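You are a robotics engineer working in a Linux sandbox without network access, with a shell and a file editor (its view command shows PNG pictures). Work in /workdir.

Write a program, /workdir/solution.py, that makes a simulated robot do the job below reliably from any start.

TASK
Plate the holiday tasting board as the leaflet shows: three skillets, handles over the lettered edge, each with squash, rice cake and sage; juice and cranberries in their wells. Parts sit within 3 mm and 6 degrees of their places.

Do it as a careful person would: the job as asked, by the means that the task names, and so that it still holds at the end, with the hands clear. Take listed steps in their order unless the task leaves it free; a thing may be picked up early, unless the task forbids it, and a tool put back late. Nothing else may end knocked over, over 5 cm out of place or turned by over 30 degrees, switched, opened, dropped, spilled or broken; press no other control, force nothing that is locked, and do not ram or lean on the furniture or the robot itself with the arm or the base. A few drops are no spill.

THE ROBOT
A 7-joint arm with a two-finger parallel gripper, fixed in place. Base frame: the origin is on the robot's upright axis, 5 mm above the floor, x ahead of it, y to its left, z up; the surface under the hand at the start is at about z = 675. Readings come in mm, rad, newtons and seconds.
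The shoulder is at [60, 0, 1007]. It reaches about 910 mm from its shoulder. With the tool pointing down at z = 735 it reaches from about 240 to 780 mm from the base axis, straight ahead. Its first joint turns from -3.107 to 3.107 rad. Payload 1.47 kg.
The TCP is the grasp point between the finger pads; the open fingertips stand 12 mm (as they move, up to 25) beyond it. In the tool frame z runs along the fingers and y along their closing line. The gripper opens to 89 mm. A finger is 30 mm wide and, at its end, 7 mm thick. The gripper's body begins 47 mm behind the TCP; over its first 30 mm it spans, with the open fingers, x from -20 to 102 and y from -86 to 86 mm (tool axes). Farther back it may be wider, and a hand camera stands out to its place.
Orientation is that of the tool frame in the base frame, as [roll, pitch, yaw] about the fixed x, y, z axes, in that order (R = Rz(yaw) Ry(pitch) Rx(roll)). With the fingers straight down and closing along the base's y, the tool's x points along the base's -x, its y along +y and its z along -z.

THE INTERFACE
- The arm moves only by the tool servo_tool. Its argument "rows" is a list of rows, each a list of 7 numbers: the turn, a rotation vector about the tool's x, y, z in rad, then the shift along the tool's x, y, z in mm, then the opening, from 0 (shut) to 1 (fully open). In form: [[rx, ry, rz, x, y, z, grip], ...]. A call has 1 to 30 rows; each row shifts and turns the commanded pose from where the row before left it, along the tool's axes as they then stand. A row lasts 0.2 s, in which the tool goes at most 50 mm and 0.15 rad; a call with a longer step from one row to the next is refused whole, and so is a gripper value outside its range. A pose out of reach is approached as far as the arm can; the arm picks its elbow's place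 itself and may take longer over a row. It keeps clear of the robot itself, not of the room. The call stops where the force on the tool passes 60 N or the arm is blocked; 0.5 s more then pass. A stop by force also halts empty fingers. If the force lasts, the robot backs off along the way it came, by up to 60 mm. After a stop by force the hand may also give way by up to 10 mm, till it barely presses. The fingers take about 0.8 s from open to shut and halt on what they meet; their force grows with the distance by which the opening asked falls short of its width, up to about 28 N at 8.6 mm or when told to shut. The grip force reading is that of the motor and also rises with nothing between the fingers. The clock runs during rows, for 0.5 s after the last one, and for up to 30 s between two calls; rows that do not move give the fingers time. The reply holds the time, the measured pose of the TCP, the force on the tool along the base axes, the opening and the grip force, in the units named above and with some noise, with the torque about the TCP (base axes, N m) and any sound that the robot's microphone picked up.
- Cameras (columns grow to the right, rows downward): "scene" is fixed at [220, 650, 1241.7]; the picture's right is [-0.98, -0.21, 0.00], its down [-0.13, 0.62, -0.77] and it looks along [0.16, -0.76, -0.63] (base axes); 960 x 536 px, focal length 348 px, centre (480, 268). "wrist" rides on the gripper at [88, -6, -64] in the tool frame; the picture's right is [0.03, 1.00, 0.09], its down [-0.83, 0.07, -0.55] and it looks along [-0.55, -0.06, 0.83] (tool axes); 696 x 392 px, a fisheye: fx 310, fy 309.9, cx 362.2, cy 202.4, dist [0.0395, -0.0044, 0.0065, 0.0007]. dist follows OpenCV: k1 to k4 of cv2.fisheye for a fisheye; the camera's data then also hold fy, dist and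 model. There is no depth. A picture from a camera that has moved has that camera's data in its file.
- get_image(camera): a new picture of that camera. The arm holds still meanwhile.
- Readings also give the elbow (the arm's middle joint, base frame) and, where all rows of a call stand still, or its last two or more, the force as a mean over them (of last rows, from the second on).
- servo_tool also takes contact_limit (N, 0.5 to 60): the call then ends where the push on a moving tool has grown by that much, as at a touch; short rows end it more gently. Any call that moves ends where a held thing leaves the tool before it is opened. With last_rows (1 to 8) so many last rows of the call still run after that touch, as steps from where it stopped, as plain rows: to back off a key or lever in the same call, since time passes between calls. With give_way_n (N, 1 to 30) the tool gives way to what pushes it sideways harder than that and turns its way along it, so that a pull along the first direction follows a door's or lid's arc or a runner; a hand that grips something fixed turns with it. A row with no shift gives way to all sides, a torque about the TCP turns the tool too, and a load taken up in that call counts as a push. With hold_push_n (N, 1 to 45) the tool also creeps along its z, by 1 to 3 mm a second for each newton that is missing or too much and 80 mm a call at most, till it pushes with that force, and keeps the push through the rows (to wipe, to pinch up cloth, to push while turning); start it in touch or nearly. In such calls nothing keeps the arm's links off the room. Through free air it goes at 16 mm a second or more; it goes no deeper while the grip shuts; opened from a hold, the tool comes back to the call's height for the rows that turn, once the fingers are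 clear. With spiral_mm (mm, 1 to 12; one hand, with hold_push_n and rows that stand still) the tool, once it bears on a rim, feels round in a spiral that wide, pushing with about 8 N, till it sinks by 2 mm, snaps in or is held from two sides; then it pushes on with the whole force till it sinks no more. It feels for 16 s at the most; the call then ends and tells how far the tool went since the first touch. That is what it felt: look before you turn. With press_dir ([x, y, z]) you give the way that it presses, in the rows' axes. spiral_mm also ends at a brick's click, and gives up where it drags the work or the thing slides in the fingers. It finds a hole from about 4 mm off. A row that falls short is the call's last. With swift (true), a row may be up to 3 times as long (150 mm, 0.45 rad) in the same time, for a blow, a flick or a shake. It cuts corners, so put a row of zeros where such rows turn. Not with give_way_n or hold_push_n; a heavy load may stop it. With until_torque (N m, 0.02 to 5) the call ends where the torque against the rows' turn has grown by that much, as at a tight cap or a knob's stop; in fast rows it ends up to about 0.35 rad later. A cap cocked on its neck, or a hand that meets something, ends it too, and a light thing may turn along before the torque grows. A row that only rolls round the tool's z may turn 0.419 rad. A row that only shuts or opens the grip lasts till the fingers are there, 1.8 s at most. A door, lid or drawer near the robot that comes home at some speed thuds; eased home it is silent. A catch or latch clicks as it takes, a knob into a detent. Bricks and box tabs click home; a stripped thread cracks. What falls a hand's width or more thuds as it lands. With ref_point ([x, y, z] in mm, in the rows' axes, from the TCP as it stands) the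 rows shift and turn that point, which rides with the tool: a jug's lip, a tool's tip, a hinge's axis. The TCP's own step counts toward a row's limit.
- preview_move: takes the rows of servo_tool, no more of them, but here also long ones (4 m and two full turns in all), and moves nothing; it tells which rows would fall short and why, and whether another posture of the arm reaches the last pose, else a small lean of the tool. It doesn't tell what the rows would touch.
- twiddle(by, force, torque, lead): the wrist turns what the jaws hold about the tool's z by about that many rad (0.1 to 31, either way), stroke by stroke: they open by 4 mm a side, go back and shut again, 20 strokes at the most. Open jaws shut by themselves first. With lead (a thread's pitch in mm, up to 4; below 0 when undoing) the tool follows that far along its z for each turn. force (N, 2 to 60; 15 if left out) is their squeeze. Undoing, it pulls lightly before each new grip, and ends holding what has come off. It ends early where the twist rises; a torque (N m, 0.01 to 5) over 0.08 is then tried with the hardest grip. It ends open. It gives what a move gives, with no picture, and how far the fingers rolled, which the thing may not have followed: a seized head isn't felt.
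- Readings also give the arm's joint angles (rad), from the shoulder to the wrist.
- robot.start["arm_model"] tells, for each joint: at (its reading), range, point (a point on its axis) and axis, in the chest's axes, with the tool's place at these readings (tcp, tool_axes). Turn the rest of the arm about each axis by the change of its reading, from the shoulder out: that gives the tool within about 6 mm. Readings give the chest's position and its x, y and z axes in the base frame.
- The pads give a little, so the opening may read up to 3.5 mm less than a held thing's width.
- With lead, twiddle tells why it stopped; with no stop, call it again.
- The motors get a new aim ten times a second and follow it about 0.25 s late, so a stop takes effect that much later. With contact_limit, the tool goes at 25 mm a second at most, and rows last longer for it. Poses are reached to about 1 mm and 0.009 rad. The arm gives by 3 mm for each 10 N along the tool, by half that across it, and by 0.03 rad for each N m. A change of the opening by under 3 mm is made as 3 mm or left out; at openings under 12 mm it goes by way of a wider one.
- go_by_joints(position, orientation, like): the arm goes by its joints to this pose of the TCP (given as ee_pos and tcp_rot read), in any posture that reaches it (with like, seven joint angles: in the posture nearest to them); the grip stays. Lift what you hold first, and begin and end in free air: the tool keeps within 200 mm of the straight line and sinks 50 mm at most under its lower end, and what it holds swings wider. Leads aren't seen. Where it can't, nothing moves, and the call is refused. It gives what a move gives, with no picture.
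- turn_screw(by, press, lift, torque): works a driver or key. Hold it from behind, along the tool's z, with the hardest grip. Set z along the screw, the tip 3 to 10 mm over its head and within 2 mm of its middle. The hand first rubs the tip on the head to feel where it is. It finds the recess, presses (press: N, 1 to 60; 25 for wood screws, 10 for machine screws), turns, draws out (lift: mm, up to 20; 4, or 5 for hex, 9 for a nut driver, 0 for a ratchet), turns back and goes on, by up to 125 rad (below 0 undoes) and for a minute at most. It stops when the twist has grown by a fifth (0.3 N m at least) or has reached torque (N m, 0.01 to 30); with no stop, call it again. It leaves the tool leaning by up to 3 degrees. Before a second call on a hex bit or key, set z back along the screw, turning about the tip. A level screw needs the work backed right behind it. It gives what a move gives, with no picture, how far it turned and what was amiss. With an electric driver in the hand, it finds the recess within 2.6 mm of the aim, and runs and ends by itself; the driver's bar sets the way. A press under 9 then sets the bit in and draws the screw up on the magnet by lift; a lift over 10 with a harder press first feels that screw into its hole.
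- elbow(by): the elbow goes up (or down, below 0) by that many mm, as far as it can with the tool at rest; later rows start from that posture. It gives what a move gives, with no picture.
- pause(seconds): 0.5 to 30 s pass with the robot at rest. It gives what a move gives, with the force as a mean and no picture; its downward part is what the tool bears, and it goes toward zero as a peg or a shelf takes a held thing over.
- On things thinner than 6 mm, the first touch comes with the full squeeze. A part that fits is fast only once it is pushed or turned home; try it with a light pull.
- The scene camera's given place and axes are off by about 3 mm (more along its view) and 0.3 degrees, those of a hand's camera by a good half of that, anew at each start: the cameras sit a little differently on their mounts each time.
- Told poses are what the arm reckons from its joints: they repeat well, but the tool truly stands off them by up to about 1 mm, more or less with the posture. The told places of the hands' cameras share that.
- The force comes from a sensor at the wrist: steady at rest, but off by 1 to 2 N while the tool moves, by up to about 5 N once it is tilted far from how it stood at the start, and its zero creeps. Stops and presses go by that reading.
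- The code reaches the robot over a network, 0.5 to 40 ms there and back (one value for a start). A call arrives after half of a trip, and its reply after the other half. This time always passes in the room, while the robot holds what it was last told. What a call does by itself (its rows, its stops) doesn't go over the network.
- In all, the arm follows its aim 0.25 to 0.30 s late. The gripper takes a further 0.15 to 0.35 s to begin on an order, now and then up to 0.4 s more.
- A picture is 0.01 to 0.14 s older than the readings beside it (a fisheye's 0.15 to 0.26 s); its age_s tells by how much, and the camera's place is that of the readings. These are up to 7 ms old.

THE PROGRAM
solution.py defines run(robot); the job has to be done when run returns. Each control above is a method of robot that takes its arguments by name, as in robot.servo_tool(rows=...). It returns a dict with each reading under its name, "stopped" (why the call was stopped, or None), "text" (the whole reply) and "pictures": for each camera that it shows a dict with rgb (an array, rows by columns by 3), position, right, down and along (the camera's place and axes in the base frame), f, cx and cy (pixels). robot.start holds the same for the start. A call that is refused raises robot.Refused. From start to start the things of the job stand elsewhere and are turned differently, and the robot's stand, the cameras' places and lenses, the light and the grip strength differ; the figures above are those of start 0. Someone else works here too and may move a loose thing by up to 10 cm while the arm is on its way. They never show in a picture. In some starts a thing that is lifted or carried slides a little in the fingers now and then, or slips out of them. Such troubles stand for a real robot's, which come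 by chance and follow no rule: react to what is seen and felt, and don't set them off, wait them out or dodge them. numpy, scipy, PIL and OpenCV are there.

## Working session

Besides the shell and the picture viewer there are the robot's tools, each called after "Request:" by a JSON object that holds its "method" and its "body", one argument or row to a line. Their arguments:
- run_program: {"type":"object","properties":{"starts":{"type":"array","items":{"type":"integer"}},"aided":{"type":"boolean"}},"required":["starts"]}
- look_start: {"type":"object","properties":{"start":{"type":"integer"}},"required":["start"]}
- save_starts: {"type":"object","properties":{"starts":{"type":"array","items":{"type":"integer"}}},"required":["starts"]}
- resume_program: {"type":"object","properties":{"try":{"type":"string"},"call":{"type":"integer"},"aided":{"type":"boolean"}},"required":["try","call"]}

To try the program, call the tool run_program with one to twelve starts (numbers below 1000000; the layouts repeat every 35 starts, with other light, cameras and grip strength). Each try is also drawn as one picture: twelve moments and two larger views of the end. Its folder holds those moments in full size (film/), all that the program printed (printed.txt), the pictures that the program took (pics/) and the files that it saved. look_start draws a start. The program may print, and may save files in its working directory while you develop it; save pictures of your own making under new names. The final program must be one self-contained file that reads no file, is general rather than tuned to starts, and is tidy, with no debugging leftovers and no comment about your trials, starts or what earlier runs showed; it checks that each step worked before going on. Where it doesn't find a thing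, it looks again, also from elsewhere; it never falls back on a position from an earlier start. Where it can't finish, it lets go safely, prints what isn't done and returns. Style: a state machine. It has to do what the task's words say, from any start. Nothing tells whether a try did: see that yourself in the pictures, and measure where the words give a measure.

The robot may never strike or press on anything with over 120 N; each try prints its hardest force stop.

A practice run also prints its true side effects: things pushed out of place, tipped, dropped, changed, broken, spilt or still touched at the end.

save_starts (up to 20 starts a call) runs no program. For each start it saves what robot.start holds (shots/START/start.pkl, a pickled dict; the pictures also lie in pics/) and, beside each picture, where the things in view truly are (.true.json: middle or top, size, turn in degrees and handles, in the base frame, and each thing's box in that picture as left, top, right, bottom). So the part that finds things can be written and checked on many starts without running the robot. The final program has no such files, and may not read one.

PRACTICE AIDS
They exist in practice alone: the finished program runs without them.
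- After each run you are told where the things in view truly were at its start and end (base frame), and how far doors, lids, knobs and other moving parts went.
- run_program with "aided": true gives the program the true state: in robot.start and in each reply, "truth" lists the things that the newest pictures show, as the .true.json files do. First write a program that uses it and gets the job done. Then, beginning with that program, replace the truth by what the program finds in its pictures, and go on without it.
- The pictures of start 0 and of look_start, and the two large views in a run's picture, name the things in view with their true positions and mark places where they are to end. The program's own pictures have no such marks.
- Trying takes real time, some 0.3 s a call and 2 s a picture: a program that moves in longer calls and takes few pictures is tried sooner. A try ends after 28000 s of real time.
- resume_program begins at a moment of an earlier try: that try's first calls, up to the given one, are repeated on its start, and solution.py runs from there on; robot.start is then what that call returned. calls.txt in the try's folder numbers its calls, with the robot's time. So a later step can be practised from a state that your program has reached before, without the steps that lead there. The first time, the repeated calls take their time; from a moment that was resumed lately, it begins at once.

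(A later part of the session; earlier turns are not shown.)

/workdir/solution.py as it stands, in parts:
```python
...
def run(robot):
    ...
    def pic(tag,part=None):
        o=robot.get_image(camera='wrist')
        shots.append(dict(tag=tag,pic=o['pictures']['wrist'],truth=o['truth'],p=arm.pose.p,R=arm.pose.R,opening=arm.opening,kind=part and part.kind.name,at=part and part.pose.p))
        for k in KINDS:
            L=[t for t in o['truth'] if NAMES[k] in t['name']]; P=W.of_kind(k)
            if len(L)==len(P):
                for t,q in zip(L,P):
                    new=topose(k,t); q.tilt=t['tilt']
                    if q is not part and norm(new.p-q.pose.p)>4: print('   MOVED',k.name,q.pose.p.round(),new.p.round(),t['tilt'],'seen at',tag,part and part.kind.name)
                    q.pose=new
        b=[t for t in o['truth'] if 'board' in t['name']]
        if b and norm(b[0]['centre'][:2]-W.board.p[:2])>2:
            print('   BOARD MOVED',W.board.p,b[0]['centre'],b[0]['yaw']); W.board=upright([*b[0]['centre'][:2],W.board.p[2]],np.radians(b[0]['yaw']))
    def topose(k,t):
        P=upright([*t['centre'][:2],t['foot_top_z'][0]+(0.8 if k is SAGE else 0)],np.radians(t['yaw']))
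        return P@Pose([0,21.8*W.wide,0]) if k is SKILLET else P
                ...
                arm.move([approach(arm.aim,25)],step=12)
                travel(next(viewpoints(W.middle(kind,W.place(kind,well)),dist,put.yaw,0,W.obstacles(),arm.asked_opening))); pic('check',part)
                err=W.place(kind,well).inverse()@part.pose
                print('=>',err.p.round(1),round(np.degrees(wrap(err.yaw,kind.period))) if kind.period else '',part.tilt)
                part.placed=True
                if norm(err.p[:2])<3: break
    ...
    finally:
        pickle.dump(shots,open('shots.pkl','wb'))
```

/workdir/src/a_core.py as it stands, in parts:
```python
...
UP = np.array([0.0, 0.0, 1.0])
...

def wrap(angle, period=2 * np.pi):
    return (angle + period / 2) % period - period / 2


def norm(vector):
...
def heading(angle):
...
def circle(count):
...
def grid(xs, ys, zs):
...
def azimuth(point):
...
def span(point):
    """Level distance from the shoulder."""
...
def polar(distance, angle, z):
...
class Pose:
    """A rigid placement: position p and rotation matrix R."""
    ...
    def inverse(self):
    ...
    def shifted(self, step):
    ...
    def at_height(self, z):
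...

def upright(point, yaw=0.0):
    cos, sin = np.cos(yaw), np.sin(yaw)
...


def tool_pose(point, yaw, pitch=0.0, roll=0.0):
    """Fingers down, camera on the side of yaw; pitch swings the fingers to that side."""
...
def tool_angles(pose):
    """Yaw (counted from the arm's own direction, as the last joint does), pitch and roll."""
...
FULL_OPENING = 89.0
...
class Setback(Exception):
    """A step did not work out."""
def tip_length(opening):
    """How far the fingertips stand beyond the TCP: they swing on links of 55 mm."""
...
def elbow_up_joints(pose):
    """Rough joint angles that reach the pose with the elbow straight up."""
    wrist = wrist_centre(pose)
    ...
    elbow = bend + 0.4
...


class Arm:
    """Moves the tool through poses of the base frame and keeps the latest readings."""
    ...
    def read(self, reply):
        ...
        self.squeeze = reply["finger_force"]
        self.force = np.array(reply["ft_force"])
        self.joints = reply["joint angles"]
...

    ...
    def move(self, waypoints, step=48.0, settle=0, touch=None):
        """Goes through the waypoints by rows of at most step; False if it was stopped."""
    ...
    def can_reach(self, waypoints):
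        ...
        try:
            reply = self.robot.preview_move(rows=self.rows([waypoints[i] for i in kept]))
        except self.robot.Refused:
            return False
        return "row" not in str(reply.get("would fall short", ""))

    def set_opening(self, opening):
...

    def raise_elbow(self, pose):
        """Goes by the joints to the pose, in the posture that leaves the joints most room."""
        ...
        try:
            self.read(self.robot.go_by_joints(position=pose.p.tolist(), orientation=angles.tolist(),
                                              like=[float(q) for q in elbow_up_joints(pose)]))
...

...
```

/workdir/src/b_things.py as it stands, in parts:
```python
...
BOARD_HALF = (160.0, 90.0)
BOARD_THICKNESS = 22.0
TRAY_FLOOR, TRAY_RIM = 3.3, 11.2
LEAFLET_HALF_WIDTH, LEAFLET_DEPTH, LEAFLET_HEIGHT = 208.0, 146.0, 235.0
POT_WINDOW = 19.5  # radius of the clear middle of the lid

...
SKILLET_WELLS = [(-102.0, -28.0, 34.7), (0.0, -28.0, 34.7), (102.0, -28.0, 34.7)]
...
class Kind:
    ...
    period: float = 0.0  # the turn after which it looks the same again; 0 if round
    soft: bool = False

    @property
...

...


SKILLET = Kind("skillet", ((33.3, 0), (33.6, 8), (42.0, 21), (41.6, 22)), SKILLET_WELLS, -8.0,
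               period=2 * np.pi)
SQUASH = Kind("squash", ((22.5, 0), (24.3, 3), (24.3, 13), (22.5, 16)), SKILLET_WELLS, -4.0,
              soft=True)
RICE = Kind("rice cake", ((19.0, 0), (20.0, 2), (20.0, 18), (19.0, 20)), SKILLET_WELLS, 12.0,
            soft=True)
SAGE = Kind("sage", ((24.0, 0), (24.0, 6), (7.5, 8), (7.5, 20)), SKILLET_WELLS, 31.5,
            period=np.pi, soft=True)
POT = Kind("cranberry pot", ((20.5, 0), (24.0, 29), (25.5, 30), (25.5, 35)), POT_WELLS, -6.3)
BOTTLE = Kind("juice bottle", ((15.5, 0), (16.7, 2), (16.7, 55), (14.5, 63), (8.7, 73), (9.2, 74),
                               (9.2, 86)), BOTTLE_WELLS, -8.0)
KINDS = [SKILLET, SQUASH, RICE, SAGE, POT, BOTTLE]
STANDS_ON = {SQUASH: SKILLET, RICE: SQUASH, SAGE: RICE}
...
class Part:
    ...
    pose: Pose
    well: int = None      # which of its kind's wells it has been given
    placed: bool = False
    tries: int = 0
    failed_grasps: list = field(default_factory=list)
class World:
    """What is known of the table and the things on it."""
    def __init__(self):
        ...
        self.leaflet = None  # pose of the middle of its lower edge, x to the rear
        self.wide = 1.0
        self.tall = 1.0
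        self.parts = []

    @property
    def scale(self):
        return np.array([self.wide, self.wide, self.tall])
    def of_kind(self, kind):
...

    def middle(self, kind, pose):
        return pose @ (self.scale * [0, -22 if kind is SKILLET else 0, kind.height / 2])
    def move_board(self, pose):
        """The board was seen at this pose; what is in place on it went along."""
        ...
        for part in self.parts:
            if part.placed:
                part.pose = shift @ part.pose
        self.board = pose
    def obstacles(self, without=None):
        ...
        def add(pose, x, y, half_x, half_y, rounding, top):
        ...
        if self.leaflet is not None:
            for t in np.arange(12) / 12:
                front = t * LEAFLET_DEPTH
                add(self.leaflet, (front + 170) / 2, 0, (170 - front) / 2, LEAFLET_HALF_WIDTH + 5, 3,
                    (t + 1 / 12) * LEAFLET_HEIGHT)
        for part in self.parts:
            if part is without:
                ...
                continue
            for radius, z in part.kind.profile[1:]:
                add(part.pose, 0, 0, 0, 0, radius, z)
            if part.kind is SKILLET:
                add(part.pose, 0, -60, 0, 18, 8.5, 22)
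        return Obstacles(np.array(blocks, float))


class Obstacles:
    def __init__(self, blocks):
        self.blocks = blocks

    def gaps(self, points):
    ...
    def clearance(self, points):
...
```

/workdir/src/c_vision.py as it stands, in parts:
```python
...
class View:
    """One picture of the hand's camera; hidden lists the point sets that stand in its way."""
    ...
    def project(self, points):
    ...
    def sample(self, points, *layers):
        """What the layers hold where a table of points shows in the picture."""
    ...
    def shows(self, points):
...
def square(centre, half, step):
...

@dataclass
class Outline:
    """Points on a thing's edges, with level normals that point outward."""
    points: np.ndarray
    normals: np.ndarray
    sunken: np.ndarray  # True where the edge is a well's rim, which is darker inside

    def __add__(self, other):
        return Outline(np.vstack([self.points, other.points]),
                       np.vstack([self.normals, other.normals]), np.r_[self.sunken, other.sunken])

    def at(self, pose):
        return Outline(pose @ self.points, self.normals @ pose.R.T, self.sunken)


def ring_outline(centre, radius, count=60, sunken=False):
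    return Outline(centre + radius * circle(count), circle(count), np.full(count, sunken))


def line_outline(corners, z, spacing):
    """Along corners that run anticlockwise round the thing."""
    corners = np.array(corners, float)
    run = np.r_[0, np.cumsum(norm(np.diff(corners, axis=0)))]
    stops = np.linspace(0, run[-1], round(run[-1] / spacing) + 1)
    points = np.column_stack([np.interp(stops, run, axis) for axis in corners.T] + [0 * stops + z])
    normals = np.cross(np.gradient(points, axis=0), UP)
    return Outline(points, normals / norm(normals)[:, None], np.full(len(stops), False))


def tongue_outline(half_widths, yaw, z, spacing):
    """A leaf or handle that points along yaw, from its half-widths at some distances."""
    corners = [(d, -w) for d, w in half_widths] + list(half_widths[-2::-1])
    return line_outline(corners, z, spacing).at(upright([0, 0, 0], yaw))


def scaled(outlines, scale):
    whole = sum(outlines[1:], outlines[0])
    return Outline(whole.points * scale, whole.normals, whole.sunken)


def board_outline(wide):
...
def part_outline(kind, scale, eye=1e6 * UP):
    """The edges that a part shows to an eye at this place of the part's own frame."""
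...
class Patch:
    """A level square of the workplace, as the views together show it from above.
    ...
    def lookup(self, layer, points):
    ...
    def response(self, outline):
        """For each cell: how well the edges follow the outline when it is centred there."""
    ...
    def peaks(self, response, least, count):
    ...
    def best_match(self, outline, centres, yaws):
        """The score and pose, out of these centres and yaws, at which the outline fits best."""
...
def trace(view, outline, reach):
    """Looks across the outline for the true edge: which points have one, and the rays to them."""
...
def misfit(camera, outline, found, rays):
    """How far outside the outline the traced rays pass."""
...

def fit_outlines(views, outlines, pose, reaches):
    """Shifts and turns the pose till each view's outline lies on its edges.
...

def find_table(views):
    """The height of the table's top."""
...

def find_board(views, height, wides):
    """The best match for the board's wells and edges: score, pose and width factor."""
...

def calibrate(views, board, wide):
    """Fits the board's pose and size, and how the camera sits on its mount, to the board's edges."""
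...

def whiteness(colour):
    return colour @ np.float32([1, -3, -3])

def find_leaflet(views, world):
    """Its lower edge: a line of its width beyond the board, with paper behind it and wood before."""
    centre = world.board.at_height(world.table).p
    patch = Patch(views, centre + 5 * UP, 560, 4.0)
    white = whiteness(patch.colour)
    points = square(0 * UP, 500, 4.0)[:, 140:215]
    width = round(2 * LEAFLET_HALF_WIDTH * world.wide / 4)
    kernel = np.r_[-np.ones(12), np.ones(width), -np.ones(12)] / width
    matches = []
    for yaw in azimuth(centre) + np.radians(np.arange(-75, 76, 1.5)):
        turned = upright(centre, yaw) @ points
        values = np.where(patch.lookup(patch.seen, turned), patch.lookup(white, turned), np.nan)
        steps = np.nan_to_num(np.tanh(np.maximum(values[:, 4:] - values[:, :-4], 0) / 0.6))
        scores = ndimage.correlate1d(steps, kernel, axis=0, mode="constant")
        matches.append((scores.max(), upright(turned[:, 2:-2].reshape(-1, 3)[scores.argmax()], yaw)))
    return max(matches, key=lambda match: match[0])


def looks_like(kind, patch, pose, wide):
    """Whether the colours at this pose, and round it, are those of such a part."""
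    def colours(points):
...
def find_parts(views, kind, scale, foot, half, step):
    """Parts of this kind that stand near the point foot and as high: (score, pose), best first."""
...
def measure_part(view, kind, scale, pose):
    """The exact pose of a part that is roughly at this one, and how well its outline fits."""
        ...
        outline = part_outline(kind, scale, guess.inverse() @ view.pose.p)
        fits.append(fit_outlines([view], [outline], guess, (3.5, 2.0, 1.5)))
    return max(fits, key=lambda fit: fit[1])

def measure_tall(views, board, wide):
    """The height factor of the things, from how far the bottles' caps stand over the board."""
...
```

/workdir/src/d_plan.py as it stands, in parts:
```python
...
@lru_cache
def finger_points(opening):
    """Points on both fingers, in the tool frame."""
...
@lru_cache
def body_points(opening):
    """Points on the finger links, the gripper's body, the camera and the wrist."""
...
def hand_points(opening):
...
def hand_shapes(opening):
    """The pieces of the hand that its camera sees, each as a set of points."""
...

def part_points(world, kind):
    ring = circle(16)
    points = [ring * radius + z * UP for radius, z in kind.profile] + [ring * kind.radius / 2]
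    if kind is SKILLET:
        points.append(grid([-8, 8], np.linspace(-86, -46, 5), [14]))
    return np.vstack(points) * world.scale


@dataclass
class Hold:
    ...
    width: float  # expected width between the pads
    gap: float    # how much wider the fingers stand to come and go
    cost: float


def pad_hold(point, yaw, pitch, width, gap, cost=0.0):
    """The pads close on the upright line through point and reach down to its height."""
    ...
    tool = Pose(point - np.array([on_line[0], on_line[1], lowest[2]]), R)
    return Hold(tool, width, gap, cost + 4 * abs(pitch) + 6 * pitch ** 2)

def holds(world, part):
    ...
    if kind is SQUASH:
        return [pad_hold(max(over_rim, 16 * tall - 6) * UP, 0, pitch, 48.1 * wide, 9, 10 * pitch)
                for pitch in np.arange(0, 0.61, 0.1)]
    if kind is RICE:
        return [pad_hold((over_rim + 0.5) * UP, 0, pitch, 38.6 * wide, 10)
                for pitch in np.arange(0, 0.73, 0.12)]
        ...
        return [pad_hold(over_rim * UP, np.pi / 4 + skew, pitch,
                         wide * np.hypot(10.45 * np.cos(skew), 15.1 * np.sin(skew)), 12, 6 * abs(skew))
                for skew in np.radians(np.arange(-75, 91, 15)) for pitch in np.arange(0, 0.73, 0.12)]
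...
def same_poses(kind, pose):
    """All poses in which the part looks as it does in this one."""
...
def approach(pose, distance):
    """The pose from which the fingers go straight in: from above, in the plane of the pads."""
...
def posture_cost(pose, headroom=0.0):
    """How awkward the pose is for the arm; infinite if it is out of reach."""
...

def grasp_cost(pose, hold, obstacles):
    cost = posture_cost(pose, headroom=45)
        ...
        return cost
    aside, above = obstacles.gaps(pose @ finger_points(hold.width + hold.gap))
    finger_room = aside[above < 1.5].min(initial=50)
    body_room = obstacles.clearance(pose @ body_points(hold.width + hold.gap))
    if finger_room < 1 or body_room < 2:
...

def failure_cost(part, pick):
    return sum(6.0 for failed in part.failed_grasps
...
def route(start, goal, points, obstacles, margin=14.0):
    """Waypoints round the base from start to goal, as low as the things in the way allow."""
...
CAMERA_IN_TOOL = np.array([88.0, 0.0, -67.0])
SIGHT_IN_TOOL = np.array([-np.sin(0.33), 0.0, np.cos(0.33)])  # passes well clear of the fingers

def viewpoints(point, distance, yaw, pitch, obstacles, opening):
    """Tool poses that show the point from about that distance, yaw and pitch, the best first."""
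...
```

```bash
cd /workdir
python - <<'EOF'
p='/workdir/src/c_vision.py'; s=open(p).read()
a=s.index('def find_leaflet'); b=s.index('def looks_like')
s=s[:a]+'''def find_leaflet(views, world):
    """Its lower edge is a line beyond the board, with wood before it and paper behind it."""
    centre = world.board.at_height(world.table).p
    patch = Patch(views, centre + 5 * UP, 560, 4.0)
    white = np.where(patch.seen, whiteness(patch.colour), np.nan)
    points = square(0 * UP, 500, 4.0)[:, 140:215]
    matches = []
    for yaw in azimuth(centre) + np.radians(np.arange(-75, 76, 1.5)):
        turned = upright(centre, yaw) @ points
        values = patch.lookup(white, turned)
        steps = np.nan_to_num(np.tanh(np.maximum(values[:, 4:] - values[:, :-4], 0) / 0.5))
        for cells in range(86, 124, 3):
            kernel = np.r_[-np.ones(12), np.ones(cells), -np.ones(12)] / cells
            scores = ndimage.correlate1d(steps, kernel, axis=0, mode="constant")
            row, column = np.unravel_index(scores.argmax(), scores.shape)
            matches.append((scores.max(), upright(turned[row, column + 2], yaw), 4.0 * cells))
    return max(matches, key=lambda match: match[0])


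'''+s[b:]
a=s.index('def fit_outlines'); b=s.index('def find_table')
s=s[:a]+'''def fit_outline(view, outline, pose):
    """Shifts and turns the pose till the outline lies on the view's edges.

    Also returns the share of the outline's visible points that then lie on an edge.
    """
    def moved(x):
        return upright(pose.p + [x[0], x[1], 0], pose.yaw + x[2] / 50)

    def misfits(x):
        return misfit(view.pose, outline.at(moved(x)), *traced) - x[3]

    x = np.zeros(4)
    for reach in (3.5, 2.0, 1.5):
        traced = trace(view, outline.at(moved(x)), reach)
        x = least_squares(lambda x: np.r_[misfits(x), [0.1, 0.1, 0.1, 1.0] * x], x,
                          loss="cauchy", f_scale=reach / 4).x
    visible = view.shows(moved(x) @ outline.points).sum()
    return moved(x), (np.abs(misfits(x)) < 0.7).sum() / max(visible, 40)


'''+s[b:]
s=s.replace("fits.append(fit_outlines([view], [outline], guess, (3.5, 2.0, 1.5)))","fits.append(fit_outline(view, outline, guess))")
a=s.index('def find_board'); b=s.index('def whiteness')
s=s[:a]+'''def find_board(views, near, half, wides):
    """The best match for the board's wells and edges: score, pose and width factor."""
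    patch = Patch(views, near, half, 2.0)
    rims = [patch.response(ring_outline(0 * UP, wide * radius))
            for wide in wides[::3] for radius in (SKILLET_WELLS[0][2], SKILLET.radius)]
    centres = patch.peaks(np.max(rims, axis=0), -1.0, 14)
    matches = []
    for wide in wides:
        for x, y, _ in SKILLET_WELLS:
            from_well = Pose([-x * wide, -y * wide, 0])
            score, pose = patch.best_match(board_outline(wide).at(from_well), centres,
                                           np.radians(np.arange(0, 360, 1.5)))
            matches.append((score, pose @ from_well, wide))
    return max(matches, key=lambda match: match[0])


def bare_board_outline(view, world):
    """The board's edges, without those that the parts hide in this view."""
    bare = np.ones_like(view.clear)
    for part in world.parts:
        if not part.held:
            pixels = view.project(part.pose @ (1.1 * part_points(world, part.kind)))
            cv2.fillConvexPoly(bare, cv2.convexHull(np.int32(pixels)), 0.0)
    outline = board_outline(world.wide)
    kept = view.sample((world.board @ outline.points)[None], 1 - bare)[0][0] < 0.5
    return Outline(outline.points[kept], outline.normals[kept], outline.sunken[kept])


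def find_moved_board(views, world):
    """The score and pose of the board within a hand's width of where it was."""
    patch = Patch(views, world.board.p, 360, 2.0)
    _, pose = patch.best_match(bare_board_outline(views[0], world),
                               square(world.board.p, 132, 3.0).reshape(-1, 3),
                               world.board.yaw + np.radians(np.arange(-60, 61, 1.5)))
    return patch.best_match(bare_board_outline(views[0], world), square(pose.p, 4, 1.0).reshape(-1, 3),
                            pose.yaw + np.radians(np.arange(-2, 2.1, 0.5)))


def calibrate(views, board, wide, height_known):
    """Fits the board's pose and size, and how the camera sits on its mount, to the board's edges.

    Also returns the median misfit in the view that fits worst.
    """
    unit = board_outline(1.0)
    stiffness = np.r_[0, 0, 1e3 * height_known, 0, 0, np.full(6, 0.1)]

    def unpack(x):
        return (upright(board.p + x[:3] * [1, 1, not height_known], board.yaw + x[3] / 150),
                wide + x[4] / 150, Pose(x[5:8], Rotation.from_rotvec(x[8:] / 500).as_matrix()))

    def misfits(x):
        pose, size, mount = unpack(x)
        outline = scaled([unit], size).at(pose)
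        return [misfit(view.told @ mount, outline, *traced) for view, traced in zip(views, traces)]

    x = np.zeros(11)
    for reach in (8.0, 5.0, 3.0, 2.0, 1.5):
        pose, size, _ = unpack(x)
        traces = [trace(view, scaled([unit], size).at(pose), reach) for view in views]
        x = least_squares(lambda x: np.concatenate(misfits(x) + [stiffness * x]), x,
                          loss="cauchy", f_scale=reach / 5).x
        for view in views:
            view.pose = view.told @ unpack(x)[2]
    return (*unpack(x), max(np.median(np.abs(np.r_[values, 9.0])) for values in misfits(x)))


'''+s[b:]
s+='''

def measure_height(views, kind, scale, pose):
    """The pose of a part whose height is only roughly known: where the views' sights of it cross."""
    face = part_outline(kind, scale).points[:, 2].mean() * UP
    pull, total = 1e-4 * np.eye(3), 1e-4 * (pose.p + face)
    for view in views:
        seen, share = measure_part(view, kind, scale, pose)
        if share > 0.5:
            sight = seen.p + face - view.pose.p
            across = np.eye(3) - np.outer(sight, sight) / (sight @ sight)
            pull, total = pull + across, total + across @ view.pose.p
    return Pose(np.linalg.solve(pull, total) - face, pose.R)
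'''
open(p,'w').write(s)

p='/workdir/src/b_things.py'; s=open(p).read()
s=s.replace('''LEAFLET_HALF_WIDTH, LEAFLET_DEPTH, LEAFLET_HEIGHT = 208.0, 146.0, 235.0
''','''LEAFLET_DEPTH, LEAFLET_HEIGHT = 0.34, 0.58  # shares of its width
''')
s=s.replace('''    soft: bool = False
''','''    food: bool = False   # comes on the tray
    gentle: bool = False  # spoilt by a hard grip
    tolerance: float = 2.0  # seen farther than this from its place, it is set down anew
''')
s=s.replace('''               period=2 * np.pi)''','''               period=2 * np.pi, tolerance=2.3)''')
s=s.replace("soft=True","food=True, gentle=True").replace("POT_WELLS, -6.3)","POT_WELLS, -6.3,\n           gentle=True)").replace("BOTTLE_WELLS, -8.0)","BOTTLE_WELLS, -8.0, tolerance=2.8)")
s=s.replace('''    well: int = None      # which of its kind's wells it has been given
    placed: bool = False
''','''    well: int = None      # which of its kind's wells it has been set down at
    placed: bool = False  # and was seen to sit right
    held: bool = False
''')
s=s.replace('''        self.wide = 1.0
''','''        self.leaflet_width = 0.0
        self.wide = 1.0
''').replace('''        self.parts = []

''','''        self.parts = []
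        self.vacated = []    # (kind, point) where parts were taken from the table or the tray

''',1)
s=s.replace('''    def middle(self, kind, pose):''','''    def ground(self, kind):
        """The height at which parts of this kind stand to begin with."""
        return self.table + kind.food * TRAY_FLOOR * self.tall

    def at_well(self, kind, well):
        return next((part for part in self.of_kind(kind) if part.well == well), None)

    def is_filled(self, kind, well):
        return any(part.placed and part.well == well for part in self.of_kind(kind))

    def over_board(self, point):
        return all(np.abs((self.board.inverse() @ point)[:2]) < self.wide * np.array(BOARD_HALF))

    def middle(self, kind, pose):''')
s=s.replace('''            if part.placed:
                part.pose = shift''','''            if part.well is not None:
                part.pose = shift''')
s=s.replace('''            for t in np.arange(12) / 12:
                front = t * LEAFLET_DEPTH
                add(self.leaflet, (front + 170) / 2, 0, (170 - front) / 2, LEAFLET_HALF_WIDTH + 5, 3,
                    (t + 1 / 12) * LEAFLET_HEIGHT)
''','''            depth, height = self.leaflet_width * np.array([LEAFLET_DEPTH, LEAFLET_HEIGHT])
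            for t in np.arange(12) / 12:
                at = self.leaflet @ [(1.15 + t) * depth / 2, 0, (t + 1 / 12) * height]
                blocks.append((at[0], at[1], self.leaflet.yaw, (1.15 - t) * depth / 2,
                               self.leaflet_width / 2 + 8, 3, at[2]))
''')
s=s.replace('''            for radius, z in part.kind.profile[1:]:
                add(part.pose, 0, 0, 0, 0, radius, z)
            if part.kind is SKILLET:
                add(part.pose, 0, -60, 0, 18, 8.5, 22)
''','''            if part.kind is SKILLET:
                add(part.pose, 0, -60, 0, 18, 8.5, 22)
            if part.kind is SKILLET and without is not None and without.kind.food and part.placed:
                for turn in np.arange(16) * np.pi / 8:
                    add(part.pose @ upright(0 * UP, turn), 40.3, 0, 0, 7, 1.7, 22)
            else:
                for radius, z in part.kind.profile[1:]:
                    add(part.pose, 0, 0, 0, 0, radius, z)
''')
s+='''

def part_points(world, kind):
    ring = circle(16)
    points = [ring * radius + z * UP for radius, z in kind.profile] + [ring * kind.radius / 2]
    if kind is SKILLET:
        points.append(grid([-8, 8], np.linspace(-86, -46, 5), [14]))
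    return np.vstack(points) * world.scale
'''
open(p,'w').write(s)

p='/workdir/src/d_plan.py'; s=open(p).read()
a=s.index('def part_points'); b=s.index('@dataclass\nclass Hold')
s=s[:a]+s[b:]
s=s.replace('''    gap: float    # how much wider the fingers stand to come and go
    cost: float
''','''    gap: float    # how much wider the fingers stand as they come
    cost: float
    slack: float = 10.0  # how much wider they stand as they go
    drop: float = 0.0    # how far over its seat the part is let go
''')
s=s.replace('''def pad_hold(point, yaw, pitch, width, gap, cost=0.0):''','''def pad_hold(point, yaw, pitch, width, gap, cost=0.0, **release):''')
s=s.replace("cost + 4 * abs(pitch) + 6 * pitch ** 2)","cost + 4 * abs(pitch) + 6 * pitch ** 2, **release)")
s=s.replace('''        return [pad_hold(max(over_rim, 16 * tall - 6) * UP, 0, pitch, 48.1 * wide, 9, 10 * pitch)
                for pitch in np.arange(0, 0.61, 0.1)]''','''        # Beside a squash, the skillet's wall leaves room for the fingertips only near the top.
        over_wall = 12.7 * tall
        height, gap = ((over_wall, 3.5) if world.over_board(part.pose.p)
                       else (max(over_rim, 16 * tall - 6), 9))
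        return [pad_hold(height * UP, 0, pitch, 48.1 * wide, gap, 10 * pitch,
                         slack=2.8, drop=max(0.0, over_wall - height))
                for pitch in np.arange(0, 0.61, 0.1)]''')
s=s.replace("38.6 * wide, 10)","38.0 * wide, 10)").replace("np.hypot(10.45 *","np.hypot(10.3 *")
s=s.replace('''def grasp_cost(pose, hold, obstacles):''','''def grasp_cost(pose, opening, obstacles):''').replace("finger_points(hold.width + hold.gap)","finger_points(opening)").replace("body_points(hold.width + hold.gap)","body_points(opening)")
a=s.index('@dataclass\nclass Plan'); b=s.index('def failure_cost')
s=s[:a]+'''@dataclass
class Plan:
    hold: Hold
    pick: Pose  # of the tool
    put: Pose
    well: int   # None if the part is only set aside
    cost: float


def targets(world, part, well):
    """Poses of the part at that well, or else at free places where it can be set aside."""
    if well is not None:
        return same_poses(part.kind, world.place(part.kind, well))
    obstacles, points = world.obstacles(without=part), part_points(world, part.kind) + 5 * UP
    poses = [upright(point, yaw) for kind, point in world.vacated if kind.food == part.kind.food
             for yaw in part.pose.yaw + np.arange(12) * np.pi / 6]
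    return [pose for pose in poses if obstacles.clearance(pose @ points) > 4]


def put_costs(hold, poses, obstacles):
    """The cost and the tool's pose for each of the part's poses that the hold allows."""
    puts = [(pose @ hold.tool).shifted(hold.drop * UP) for pose in poses]
    costs = [grasp_cost(put, hold.width + hold.slack, obstacles) for put in puts]
    return [(cost, put) for cost, put in zip(costs, puts) if np.isfinite(cost)]


def best_plan(world, part, well):
    """The easiest way to bring the part to that well, or aside; None if there is none."""
    obstacles, poses = world.obstacles(without=part), targets(world, part, well)
    best = None
    for hold in sorted(holds(world, part), key=lambda hold: hold.cost):
        if best is not None and hold.cost > best.cost:
            break
        picks = [pose @ hold.tool for pose in same_poses(part.kind, part.pose)]
        picks = [(grasp_cost(pick, hold.width + hold.gap, obstacles) + failure_cost(part, pick), pick)
                 for pick in picks]
        picks = [(cost, pick) for cost, pick in picks if np.isfinite(cost)]
        for put_cost, put in put_costs(hold, poses, obstacles) if picks else []:
            for pick_cost, pick in picks:
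                cost = hold.cost + put_cost + pick_cost + 0.15 * abs(wrap(put.yaw - pick.yaw))
                if best is None or cost < best.cost:
                    best = Plan(hold, pick, put, well, cost)
    return best


'''+s[b:]
a=s.index('def viewpoints')
s=s[:a]+'''def viewpoint(point, distance, yaw, points, obstacles):
    """A tool pose that shows the point from about that distance and yaw, from above if it can."""
    found = []
    for turn in np.radians(np.arange(-150, 181, 30)):
        for pitch in (0.3, 0.1, 0.45, 0.6, 0.8, 1.0):
            for farther in (0, 35, 70, 130):
                R = tool_pose([0, 0, 0], yaw + turn, pitch).R
                pose = Pose(point - R @ (CAMERA_IN_TOOL + (distance + farther) * SIGHT_IN_TOOL), R)
                cost = 0.5 * posture_cost(pose) + 1.5 * abs(turn) + 4 * abs(pitch - 0.3) + farther / 40
                if np.isfinite(cost):
                    found.append((cost, pose))
    for _, pose in sorted(found, key=lambda option: option[0]):
        if obstacles.clearance(pose @ points) > 20:
            return pose
    raise Setback("there is no place to look from")
'''
open(p,'w').write(s)
EOF
cat > src/e_job.py <<'EOF'


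# --------------------------------------------------------------------------------------- job

SWEEP_STEP = np.radians(15)
ANGLE_TOLERANCE = np.radians(3.5)
LIMIT, ANGLE_LIMIT = 3.0, np.radians(6)
MOST_TRIES, MOST_SETBACKS = 8, 40


class State(Enum):
    SURVEY = auto()
    CALIBRATE = auto()
    TAKE_STOCK = auto()
    CHOOSE = auto()
    LOOK = auto()
    SEARCH = auto()
    GRASP = auto()
    CARRY = auto()
    FIND_BOARD = auto()
    SET_DOWN = auto()
    SET_ASIDE = auto()
    CHECK = auto()
    INSPECT = auto()
    DONE = auto()


class Job:
    """The state machine: each state is the method of its name, and returns the next state."""

    def __init__(self, robot):
        self.robot = robot
        self.arm = Arm(robot)
        self.world = World()
        self.home = self.arm.pose
        self.world.table = self.home.p[2] - 200
        self.mount = Pose()    # how the camera sits off its told pose
        self.sweep_views = {}
        self.part = None       # the part in work, with its well and plan
        self.well = None
        self.plan = None
        self.inspections = 0
        self.setbacks = 0

    def run(self):
        state = State.SURVEY
        while state is not State.DONE and self.setbacks < MOST_SETBACKS:
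            try:
                state = getattr(self, state.name.lower())()
            except (Setback, self.robot.Refused) as setback:
                print(f"{state.name}: {setback}")
                state = self.recover()
        self.finish()

    # ---- moving and looking

    @property
    def holding(self):
        return self.part is not None and self.part.held

    def moving_points(self):
        """The hand and what it holds, in the tool frame."""
        points = hand_points(self.arm.asked_opening)
        if not self.holding:
            return points
        return np.vstack([points, self.plan.hold.tool.inverse() @ part_points(self.world, self.part.kind)])

    def rest_pose(self, angle):
        return tool_pose(polar(450, angle, self.world.table + 260), angle, 0.2)

    def travel(self, goal, settle=0):
        arm = self.arm
        obstacles = self.world.obstacles(without=self.part if self.holding else None)
        way = route(arm.aim, goal, self.moving_points(), obstacles)
        far = norm(goal.p - arm.aim.p) > 200
        if not self.holding and (arm.twisted and far or not arm.can_reach(way)):
            clear = polar(min(span(arm.aim.p), 490), azimuth(arm.aim.p), self.world.table + 230)
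            arm.move(route(arm.aim, Pose(clear, arm.aim.R), self.moving_points(), obstacles))
            arm.raise_elbow(self.rest_pose(azimuth(goal.p)))
            way = route(arm.aim, goal, self.moving_points(), obstacles)
        if not arm.move(way, settle=settle):
            raise Setback(f"the hand did not get there: {arm.stopped}")

    def picture(self):
        hidden = hand_shapes(self.arm.opening)
        if self.holding:
            hidden.append(self.plan.hold.tool.inverse() @ (1.1 * part_points(self.world, self.part.kind)))
        return View(self.robot.get_image(camera="wrist")["pictures"]["wrist"], self.mount,
                    [self.arm.pose @ points for points in hidden])

    def look_at(self, point, distance, yaw):
        points = np.vstack([self.moving_points(), hand_points(FULL_OPENING)])
        obstacles = self.world.obstacles(without=self.part if self.holding else None)
        self.travel(viewpoint(point, distance, yaw, points, obstacles), settle=2)
        if not self.holding and self.arm.asked_opening < FULL_OPENING:
            self.arm.set_opening(FULL_OPENING)
        return self.picture()

    def look_at_part(self, kind, pose, yaw):
        return self.look_at(self.world.middle(kind, pose), 180 if kind.food else 230, yaw)

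    def sweep(self, middle, half_angle):
        """Adds views on a zigzag round the base, near and far by turns, and returns them all."""
        low, high = np.rint(np.clip(middle + np.radians([-half_angle, half_angle]), -2.1, 2.1) / SWEEP_STEP)
        steps = [step for step in range(int(low), int(high) + 1) if step not in self.sweep_views]
        if azimuth(self.arm.pose.p) > middle:
            steps.reverse()
        for step in steps:
            distance, pitch = (410, 0.42) if step % 2 else (530, 0.75)
            angle = step * SWEEP_STEP
            self.travel(tool_pose(polar(distance, angle, self.world.table + 230), angle, pitch), settle=2)
            self.sweep_views[step] = self.picture()
        return list(self.sweep_views.values())

    # ---- finding out what is where

    def survey(self):
        world, angle = self.world, azimuth(self.home.p)
        world.table, world.board = self.home.p[2] - 230, None
        self.sweep_views = {}
        self.arm.asked_opening = FULL_OPENING
        self.arm.raise_elbow(self.rest_pose(angle))
        for half_angle in (45, 75, 120):
            views = self.sweep(angle, half_angle)
            table = find_table(views)
            score, board, wide = find_board(views, polar(300, angle, table + 20), 760,
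                                            np.arange(0.86, 1.22, 0.02))
            if score > 0.4:
                world.table, world.board, world.wide = table, board, wide
                return State.CALIBRATE
        raise Setback("the board is not to be seen")

    def calibrate(self):
        world = self.world
        views = [view for view in self.sweep(azimuth(world.board.p), 55)
                 if view.shows(world.board @ board_outline(world.wide).points).mean() > 0.5
                 and norm((view.pose.p - world.board.p)[:2]) < 250]
        views += [self.look_at(world.board.p, 300, azimuth(world.board.p) + turn) for turn in (-2, 0, 2)]
        world.board, world.wide, self.mount, worst = calibrate(views, world.board, world.wide, False)
        if worst > 0.6:
            raise Setback("the views of the board do not agree")
        board = world.board.at_height(self.feel_board())
        if abs(board.p[2] - world.board.p[2]) > 3:
            raise Setback("the board is not felt where it was seen")
        world.board, world.wide, self.mount, _ = calibrate(views, board, world.wide, True)
        for view in self.sweep_views.values():
            view.pose = view.told @ self.mount
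        return State.TAKE_STOCK

    def feel_board(self):
        """The height of the board's top, by a light touch between the wells."""
        arm, board = self.arm, self.world.board
        arm.set_opening(18.0)
        spot = board @ (self.world.wide * np.array([48.0, 22.0, 0.0]))
        yaw = azimuth(spot) + wrap(board.yaw - azimuth(spot), np.pi)
        touching = tool_pose(spot + tip_length(arm.opening) * UP, yaw)
        self.travel(touching.shifted(25 * UP))
        if arm.move([touching.shifted(4 * UP)], step=5, touch=4, settle=1):
            arm.move([touching.shifted(-6 * UP)], step=0.6, touch=2)
        height = arm.pose.p[2] - tip_length(arm.opening)
        arm.move([touching.shifted(150 * UP)])
        return height

    def take_stock(self):
        world = self.world
        for half_angle in (55, 85, 110):
            views = self.sweep(azimuth(world.board.p), half_angle)
            world.tall = measure_tall(views, world.board, world.wide) or 1.0
            world.table = world.board.p[2] - BOARD_THICKNESS * world.tall
            _, world.leaflet, world.leaflet_width = find_leaflet(views, world)
            world.parts = []
            for kind in (BOTTLE, SKILLET, POT, SQUASH, SAGE, RICE):
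                ground = world.board.at_height(world.ground(kind)).p
                for score, pose in find_parts(views, kind, world.scale, ground, 760, 2.0):
                    if (score > 0.55 and len(world.of_kind(kind)) < len(kind.wells)
                            and world.obstacles().clearance(pose @ np.array([10 * UP])) > 5):
                        world.parts.append(Part(kind, pose))
            if len(world.parts) == sum(len(kind.wells) for kind in KINDS):
                break
            self.sweep_views = {}
        return State.CHOOSE

    def choose(self):
        """Takes up the first place, in the leaflet's order, that is still to be filled."""
        world = self.world
        for kind in KINDS:
            for well in range(len(kind.wells)):
                if world.is_filled(kind, well):
                    continue
                if kind in STANDS_ON and not world.is_filled(STANDS_ON[kind], well):
                    continue
                there = world.at_well(kind, well)
                parts = [there] if there else [p for p in world.of_kind(kind) if p.well is None]
                parts = [part for part in parts if part.tries < MOST_TRIES]
                if parts:
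                    self.part, self.well = min(parts, key=lambda part: self.effort(part, well)), well
                    return State.LOOK
        self.part = None
        return State.INSPECT

    def effort(self, part, well):
        plan = best_plan(self.world, part, well)
        return (100 if plan is None else plan.cost) + span(part.pose.p) / 500

    def make_plan(self):
        return best_plan(self.world, self.part, self.well) or best_plan(self.world, self.part, None)

    def look(self):
        """Measures the part from close by, and notes what else has been moved."""
        part = self.part
        part.tries += 1
        plan = self.make_plan()
        expected = part.pose
        view = self.look_at_part(part.kind, expected, plan.pick.yaw if plan else azimuth(expected.p))
        self.note_moved_parts(view)
        if apart(part.pose, expected) > 25:
            return State.LOOK
        if not self.measure(view, part, 25):
            return State.SEARCH
        self.plan = self.make_plan()
        if self.plan is None:
            raise Setback(f"there is no way to take the {part.kind.name}")
        return State.GRASP

    def measure(self, view, part, within):
        """Updates the part's pose, if the view shows it that near to where it is thought to be."""
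        scale = self.world.scale
        for _, pose in find_parts([view], part.kind, scale, part.pose.p, within + 110, 1.0):
            if apart(pose, part.pose) < within:
                pose, share = measure_part(view, part.kind, scale, pose)
                if share > 0.45:
                    part.pose = pose
                    return True
        return False

    def note_moved_parts(self, view):
        world = self.world
        for kind in KINDS:
            loose = [part for part in world.of_kind(kind) if part.well is None]
            if not loose:
                continue
            ground = view.pose.at_height(world.ground(kind)).p
            found = find_parts([view], kind, world.scale, ground, 260, 1.5)
            for score, pose in found:
                missing = [part for part in loose if apart(part.pose, pose) < 130
                           and all(apart(part.pose, seen) > 10 for _, seen in found)]
                if (score > 0.72 and missing and not world.over_board(pose.p)
                        and all(apart(part.pose, pose) > 10 for part in world.parts)):
                    min(missing, key=lambda part: apart(part.pose, pose)).pose = pose

    def search(self):
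        """Looks for the part round where it was last, then all over the table."""
        world, part = self.world, self.part
        print(f"SEARCH: the {part.kind.name} is not where it was")
        part.well, part.placed = None, False
        angle = azimuth(part.pose.p)
        last = polar(np.clip(span(part.pose.p), 300, 700), angle, world.table)
        views = [self.look_at(last + side * heading(angle + np.pi / 2), 320, angle) for side in (-70, 70)]
        pose = find_stray(views, world, part, 280)
        if pose is None:
            self.sweep_views = {}
            pose = find_stray(self.sweep(azimuth(world.board.p), 85), world, part, 900)
        if pose is None:
            part.tries += 2
        else:
            part.pose = pose
        return State.CHOOSE

    def find_board(self):
        """Measures anew where the board is."""
        world = self.world
        for _ in range(3):
            view = self.look_at(world.board.p, 330, azimuth(world.board.p))
            if self.board_stayed(view):
                break
            score, pose = find_moved_board([view], world)
            if score > 0.35:
                world.move_board(pose)
                world.move_board(fit_outline(view, bare_board_outline(view, world), pose)[0])
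        else:
            raise Setback("the board is not to be found")
        return self.aim_at(self.well) if self.holding else State.CHOOSE

    def board_stayed(self, view):
        board = self.world.board
        pose, share = fit_outline(view, bare_board_outline(view, self.world), board)
        return share > 0.5 and apart(pose, board) < 2 and abs(wrap(pose.yaw - board.yaw)) < 0.02

    # ---- handling a part

    def grasp(self):
        arm, world, part, hold, pick = self.arm, self.world, self.part, self.plan.hold, self.plan.pick
        part.failed_grasps.append(pick)
        arm.set_opening(hold.width + hold.gap)
        self.travel(approach(pick, 32))
        arm.move([pick], step=5, touch=4, settle=1)
        if norm(arm.pose.p - pick.p) > 2.5:
            raise Setback(f"the fingers met something on their way to the {part.kind.name}")
        if part.kind.gentle:
            arm.grip_gently(hold.width)
        else:
            arm.set_opening(hold.width - 9)
        if not arm.gripping or abs(arm.opening - hold.width) > 4:
            arm.set_opening(max(arm.opening, hold.width) + hold.gap)
            raise Setback(f"the fingers did not get hold of the {part.kind.name}")
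        part.failed_grasps.pop()
        if not world.over_board(part.pose.p):
            world.vacated.append((part.kind, part.pose.p))
        part.held, part.well, part.placed = True, None, False
        if not arm.move([approach(pick, 25)], step=12):
            raise Setback(f"the {part.kind.name} was not lifted: {arm.stopped}")
        return State.CARRY

    def carry(self):
        self.travel(self.plan.put.shifted(24 * UP), settle=2)
        if not self.arm.gripping:
            raise Setback(f"the {self.part.kind.name} is no longer in the fingers")
        if self.plan.well is not None and not self.board_stayed(self.picture()):
            return State.FIND_BOARD
        return State.SET_DOWN

    def aim_at(self, well):
        """Plans anew where the held part goes, and takes it there."""
        world, plan = self.world, self.plan
        puts = put_costs(plan.hold, targets(world, self.part, well), world.obstacles(without=self.part))
        if not puts:
            raise Setback(f"there is no way to set the {self.part.kind.name} down")
        plan.well = well
        _, plan.put = min(puts, key=lambda put: put[0] + 0.15 * abs(wrap(put[1].yaw - self.arm.pose.yaw)))
        self.travel(plan.put.shifted(24 * UP), settle=2)
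        return State.SET_DOWN

    def set_aside(self):
        return self.aim_at(None)

    def set_down(self):
        arm, part, plan = self.arm, self.part, self.plan
        height = self.lower(plan.put)
        if plan.well is not None and not part.kind.food and height > 4:
            self.feel_for_well(height)
        elif height > 12:
            raise Setback(f"something is in the way of the {part.kind.name}")
        rested = arm.pose @ plan.hold.tool.inverse()
        seat = (plan.put @ plan.hold.tool.inverse()).p[2] - plan.hold.drop
        arm.set_opening(arm.opening + plan.hold.slack)
        part.held, part.well = False, plan.well
        part.pose = upright(rested.p, rested.yaw).at_height(seat)
        arm.move([approach(arm.aim, 30)], step=12)
        return State.CHOOSE if plan.well is None else State.CHECK

    def lower(self, put):
        """Lowers the held part till it touches; returns how far over put the tool then is."""
        arm, kind, hold = self.arm, self.part.kind, self.plan.hold
        if arm.move([put.shifted((6 if kind.food else 12) * UP)], step=5, touch=3, settle=1):
            arm.move([put.shifted((0 if hold.drop else -2) * UP)],
                     step=0.8 if kind.gentle else 1.5, touch=1.5 if kind.gentle else 3)
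        if not arm.gripping and arm.pose.p[2] - put.p[2] > 4:
            raise Setback(f"the {kind.name} is no longer in the fingers")
        return arm.pose.p[2] - put.p[2]

    def feel_for_well(self, first_height):
        """The part touched early: it bears on the well's rim, or has slid down in the fingers."""
        arm, put = self.arm, self.plan.put
        along = np.cross(put.R[:, 1], UP)
        along /= norm(along)
        felt = [(first_height, put)]
        for ahead, aside in ((2.5, 0), (-2.5, 0), (5, 0), (-5, 0), (0, 2), (0, -2), (8, 0), (-8, 0)):
            tried = put.shifted(ahead * along + aside * np.cross(UP, along))
            arm.move([arm.aim.at_height(put.p[2] + 24), tried.shifted(24 * UP)], step=12)
            felt.append((self.lower(tried), tried))
            lowest, best = min(felt, key=lambda touch: touch[0])
            if max(height for height, _ in felt) - lowest > 3:
                if best is not tried:
                    arm.move([arm.aim.at_height(put.p[2] + 24), best.shifted(24 * UP)], step=12)
                    if self.lower(best) > lowest + 2:
                        continue
                return
        raise Setback(f"the {self.part.kind.name} does not go into its well")

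    def check(self):
        world, part = self.world, self.part
        view = self.look_at_part(part.kind, part.pose, self.arm.pose.yaw)
        if not self.measure(view, part, 12):
            return State.SEARCH
        distance, angle = world.error(part)
        if part.tries < 4:
            part.placed = distance < part.kind.tolerance and angle < ANGLE_TOLERANCE
        else:
            part.placed = distance < LIMIT - 0.3 and angle < ANGLE_LIMIT - 0.02
        return State.CHOOSE

    def inspect(self):
        return State.DONE

    # ---- when a step fails, and at the end

    def recover(self):
        arm, part = self.arm, self.part
        self.setbacks += 1 if self.world.parts else MOST_SETBACKS / 4
        lost = self.holding and not arm.gripping
        if lost:
            fallen = arm.pose @ self.plan.hold.tool.inverse()
            part.held = False
            part.pose = upright(fallen.p, fallen.yaw).at_height(self.world.ground(part.kind))
            arm.set_opening(self.plan.hold.width + self.plan.hold.slack)
        self.rise()
        if not self.world.parts:
            return State.SURVEY
        return State.SEARCH if lost else State.SET_ASIDE if self.holding else State.CHOOSE

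    def rise(self):
        lift = self.world.table + (110 if self.holding else 170) - self.arm.aim.p[2]
        self.arm.move([self.arm.aim.shifted(np.clip(lift, 10, 60) * UP)], step=12)

    def finish(self):
        arm, world = self.arm, self.world
        if self.holding:
            arm.move([arm.aim.at_height(world.table)], step=3, touch=3)
            arm.set_opening(arm.opening + 10)
            self.part.held = False
            self.rise()
        try:
            self.travel(self.rest_pose(azimuth(arm.pose.p)))
        except (Setback, self.robot.Refused) as setback:
            print(f"The hand is not at its rest: {setback}")
        undone = [f"{kind.name} {well + 1}" for kind in KINDS for well in range(len(kind.wells))
                  if not world.is_filled(kind, well)]
        print("Not done: " + ", ".join(undone) if undone else "The board is plated.")


def run(robot):
    Job(robot).run()
EOF
python - <<'EOF'
p='/workdir/src/a_core.py'; s=open(p).read()
s=s.replace('''    def raise_elbow(self, pose):''','''    def grip_gently(self, width):
        """Closes in small steps: jaws that are held up by a millimetre or more press hard."""
        asked = width - 0.55
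        for _ in range(7):
            self.set_opening(asked)
            if self.squeeze > 1.3:
                return
            asked -= 0.8 - self.squeeze / 2.7
            self.set_opening(self.opening + 3.5)

    @property
    def gripping(self):
        return self.squeeze > 0.45 and "left the tool" not in (self.stopped or "")

    def raise_elbow(self, pose):''')
s=s.replace('''def upright(point''','''def apart(a, b):
    """Level distance between two poses."""
    return norm((a.p - b.p)[:2])


def upright(point''')
open(p,'w').write(s)
p='/workdir/src/b_things.py'; s=open(p).read()
s=s.replace('''    def ground(self, kind):''','''    def error(self, part):
        """How far, and by what angle, a part is off its place."""
        place, period = self.place(part.kind, part.well), part.kind.period
        return apart(part.pose, place), abs(wrap(part.pose.yaw - place.yaw, period)) if period else 0.0

    def ground(self, kind):''')
open(p,'w').write(s)
p='/workdir/src/c_vision.py'; s=open(p).read()
s+='''

def find_stray(views, world, part, half):
    """Where a lost part now stands, on the table or on top of anything; None if it is not seen."""
    kind, matches = part.kind, []
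    others = [other for other in world.parts if other is not part
              and (other.kind is kind or other.well is None)]
    for height in world.table + world.tall * np.arange(1, 60 if kind.food else 26, 6.5):
        matches += [(score, pose) for score, pose
                    in find_parts(views, kind, world.scale, part.pose.at_height(height).p, half, 2.0)
                    if score > 0.55 and all(apart(pose, other.pose) > 25 for other in others)]
    if not matches:
        return None
    _, pose = max(matches, key=lambda match: match[0] - apart(match[1], part.pose) / 2000)
    return measure_height(views, kind, world.scale, pose)
'''
open(p,'w').write(s)
EOF
cat > dev/logwrap.py <<'EOF'


# ---- dev logging
import pickle, traceback, time
np.set_printoptions(precision=1,suppress=True,linewidth=200)
NAMES={SKILLET:'skillet',SQUASH:'squash',RICE:'rice',SAGE:'sage',BOTTLE:'bottle',POT:'pot'}
SHOTS=[]; LOG=[]
def log(*a): LOG.append(' '.join(('%.2f'%x if isinstance(x,(float,np.floating)) else str(x)) for x in a))
def spy(name,show):
    f=globals()[name]
    def g(*a,**k):
        r=f(*a,**k); log('   ',name,*show(r,*a)); return r
    globals()[name]=g
spy('find_table',lambda r,*a:[r]); spy('find_board',lambda r,*a:[r[0],r[1].p,np.degrees(r[1].yaw),r[2]*320])
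spy('calibrate',lambda r,*a:[len(a[0]),r[0].p,np.degrees(r[0].yaw),r[1]*320,r[2].p,Rotation.from_matrix(r[2].R).as_rotvec()*1e3,r[3]])
spy('measure_tall',lambda r,*a:[r and r*86]); spy('find_leaflet',lambda r,*a:[r[0],r[1].p,np.degrees(r[1].yaw),r[2]])
spy('find_stray',lambda r,*a:[r and r.p]); spy('find_moved_board',lambda r,*a:[r[0],r[1].p,np.degrees(r[1].yaw)])
class Counted:
    def __init__(s,robot): s.r=robot; s.n=0; s.start=robot.start; s.Refused=robot.Refused; s.truth=robot.start.get('truth'); s.last=None
    def __getattr__(s,name):
        f=getattr(s.r,name)
        def g(**k):
            s.n+=1; o=f(**k); s.last=o
            if o.get('truth'): s.truth=o['truth']
            if name=='go_by_joints': log('    go_by_joints',np.array(o['joint angles']))
            if name=='preview_move' and 'row' in str(o.get('would fall short','')): log('    preview',o['text'][:200].replace('\n',' '))
            if o.get('stopped'): log('    stop',s.n,o['stopped'][:70],np.array(o['ee_pos']),np.array(o['ft_force']))
            return o
        return g
class DevJob(Job):
    def true(s,kind,pose):
        L=[t for t in s.robot.truth or [] if NAMES[kind] in t['name']]
        if not L: return ['-']
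        def tp(t):
            P=upright([*t['centre'][:2],t['foot_top_z'][0]+(0.8 if kind is SAGE else 0)],np.radians(t['yaw']))
            return P@Pose([0,21.8*s.world.wide,0]) if kind is SKILLET else P
        t=min(L,key=lambda t:norm(tp(t).p-pose.p)); q=tp(t)
        return [q.p-pose.p,round(np.degrees(wrap(q.yaw-pose.yaw,kind.period))) if kind.period else '','tilt',t['tilt']]
    def picture(s):
        v=Job.picture(s); w=s.world; P=lambda q:None if q is None else (q.p,q.R)
        SHOTS.append(dict(tag=s.tag,call=s.robot.n,pic=s.robot.last['pictures']['wrist'],truth=s.robot.truth,p=s.arm.pose.p,R=s.arm.pose.R,opening=s.arm.opening,kind=s.part and s.part.kind.name,
            part=s.part and w.parts.index(s.part),mount=P(s.mount),hold=s.holding and P(s.plan.hold.tool),
            world=dict(table=w.table,board=P(w.board),leaflet=P(w.leaflet),leaflet_width=w.leaflet_width,wide=w.wide,tall=w.tall,parts=[(q.kind.name,P(q.pose),q.well,q.placed,q.held) for q in w.parts])))
        return v
    def board_stayed(s,view):
        o=bare_board_outline(view,s.world); pose,share=fit_outline(view,o,s.world.board); r=Job.board_stayed(s,view)
        log('    board_stayed',r,view.shows(pose@o.points).sum(),share,pose.p-s.world.board.p,np.degrees(wrap(pose.yaw-s.world.board.yaw))); return r
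def wrap_state(name):
    def g(s):
        s.tag=name; log(name.upper(),'call',s.robot.n,'shot',len(SHOTS),s.part.kind.name if s.part and name!='choose' else '')
        try: r=getattr(Job,name)(s)
        except Exception as e: log('  !!',repr(e)[:200]); raise
        p=s.part; a=s.arm
        if name=='take_stock':
            for q in s.world.parts: log('   ',q.kind.name,q.pose.p,*s.true(q.kind,q.pose))
        if name=='look' and r is State.GRASP: log('    seen',p.pose.p,'true',*s.true(p.kind,p.pose),'r',round(span(s.plan.pick.p)),'cost',s.plan.cost,tool_angles(s.plan.pick),tool_angles(s.plan.put),s.plan.well)
        if name=='grasp': log('    width',s.plan.hold.width,a.opening,'ask',a.asked_opening,'N',a.squeeze)
        if name=='carry': log('    inhand',*s.true(p.kind,a.pose@s.plan.hold.tool.inverse()),a.opening,a.squeeze)
        if name=='check' and p.well is not None: e=s.world.error(p); log('    RESULT',p.kind.name,p.placed,e[0],np.degrees(e[1]),p.pose.p-s.world.place(p.kind,p.well).p,'true',*s.true(p.kind,s.world.place(p.kind,p.well)))
        return r
    setattr(DevJob,name,g)
for st in State:
    if st is not State.DONE: wrap_state(st.name.lower())
def _lower(s,put):
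    h=Job.lower(s,put); log('    lower',s.arm.pose.p-put.p,s.arm.squeeze); return h
DevJob.lower=_lower
_so=Arm.set_opening
def _so2(s,o):
    _so(s,o)
    if s.squeeze>0.3: log('    grip',o,s.opening,s.squeeze)
Arm.set_opening=_so2
def run(robot):
    t=time.process_time(); job=DevJob(Counted(robot))
    try: job.run()
    except Exception: print(traceback.format_exc()[-900:])
    finally:
        log('cpu',time.process_time()-t); open('log.txt','w').write('\n'.join(LOG)+'\n'); pickle.dump(SHOTS,open('shots.pkl','wb'))
EOF
cat > build.sh <<'EOF'
#!/bin/bash
cd /workdir
if [ "$1" = dev ]; then cat src/*.py dev/logwrap.py $2 > solution.py; else cat src/*.py > solution.py; fi
python -c "import solution" && wc -l solution.py; rm -rf __pycache__
EOF
chmod +x build.sh; ./build.sh dev; python -m pyflakes solution.py 2>&1 | head
```

```text
1638 solution.py
python3.13: No module named pyflakes
```

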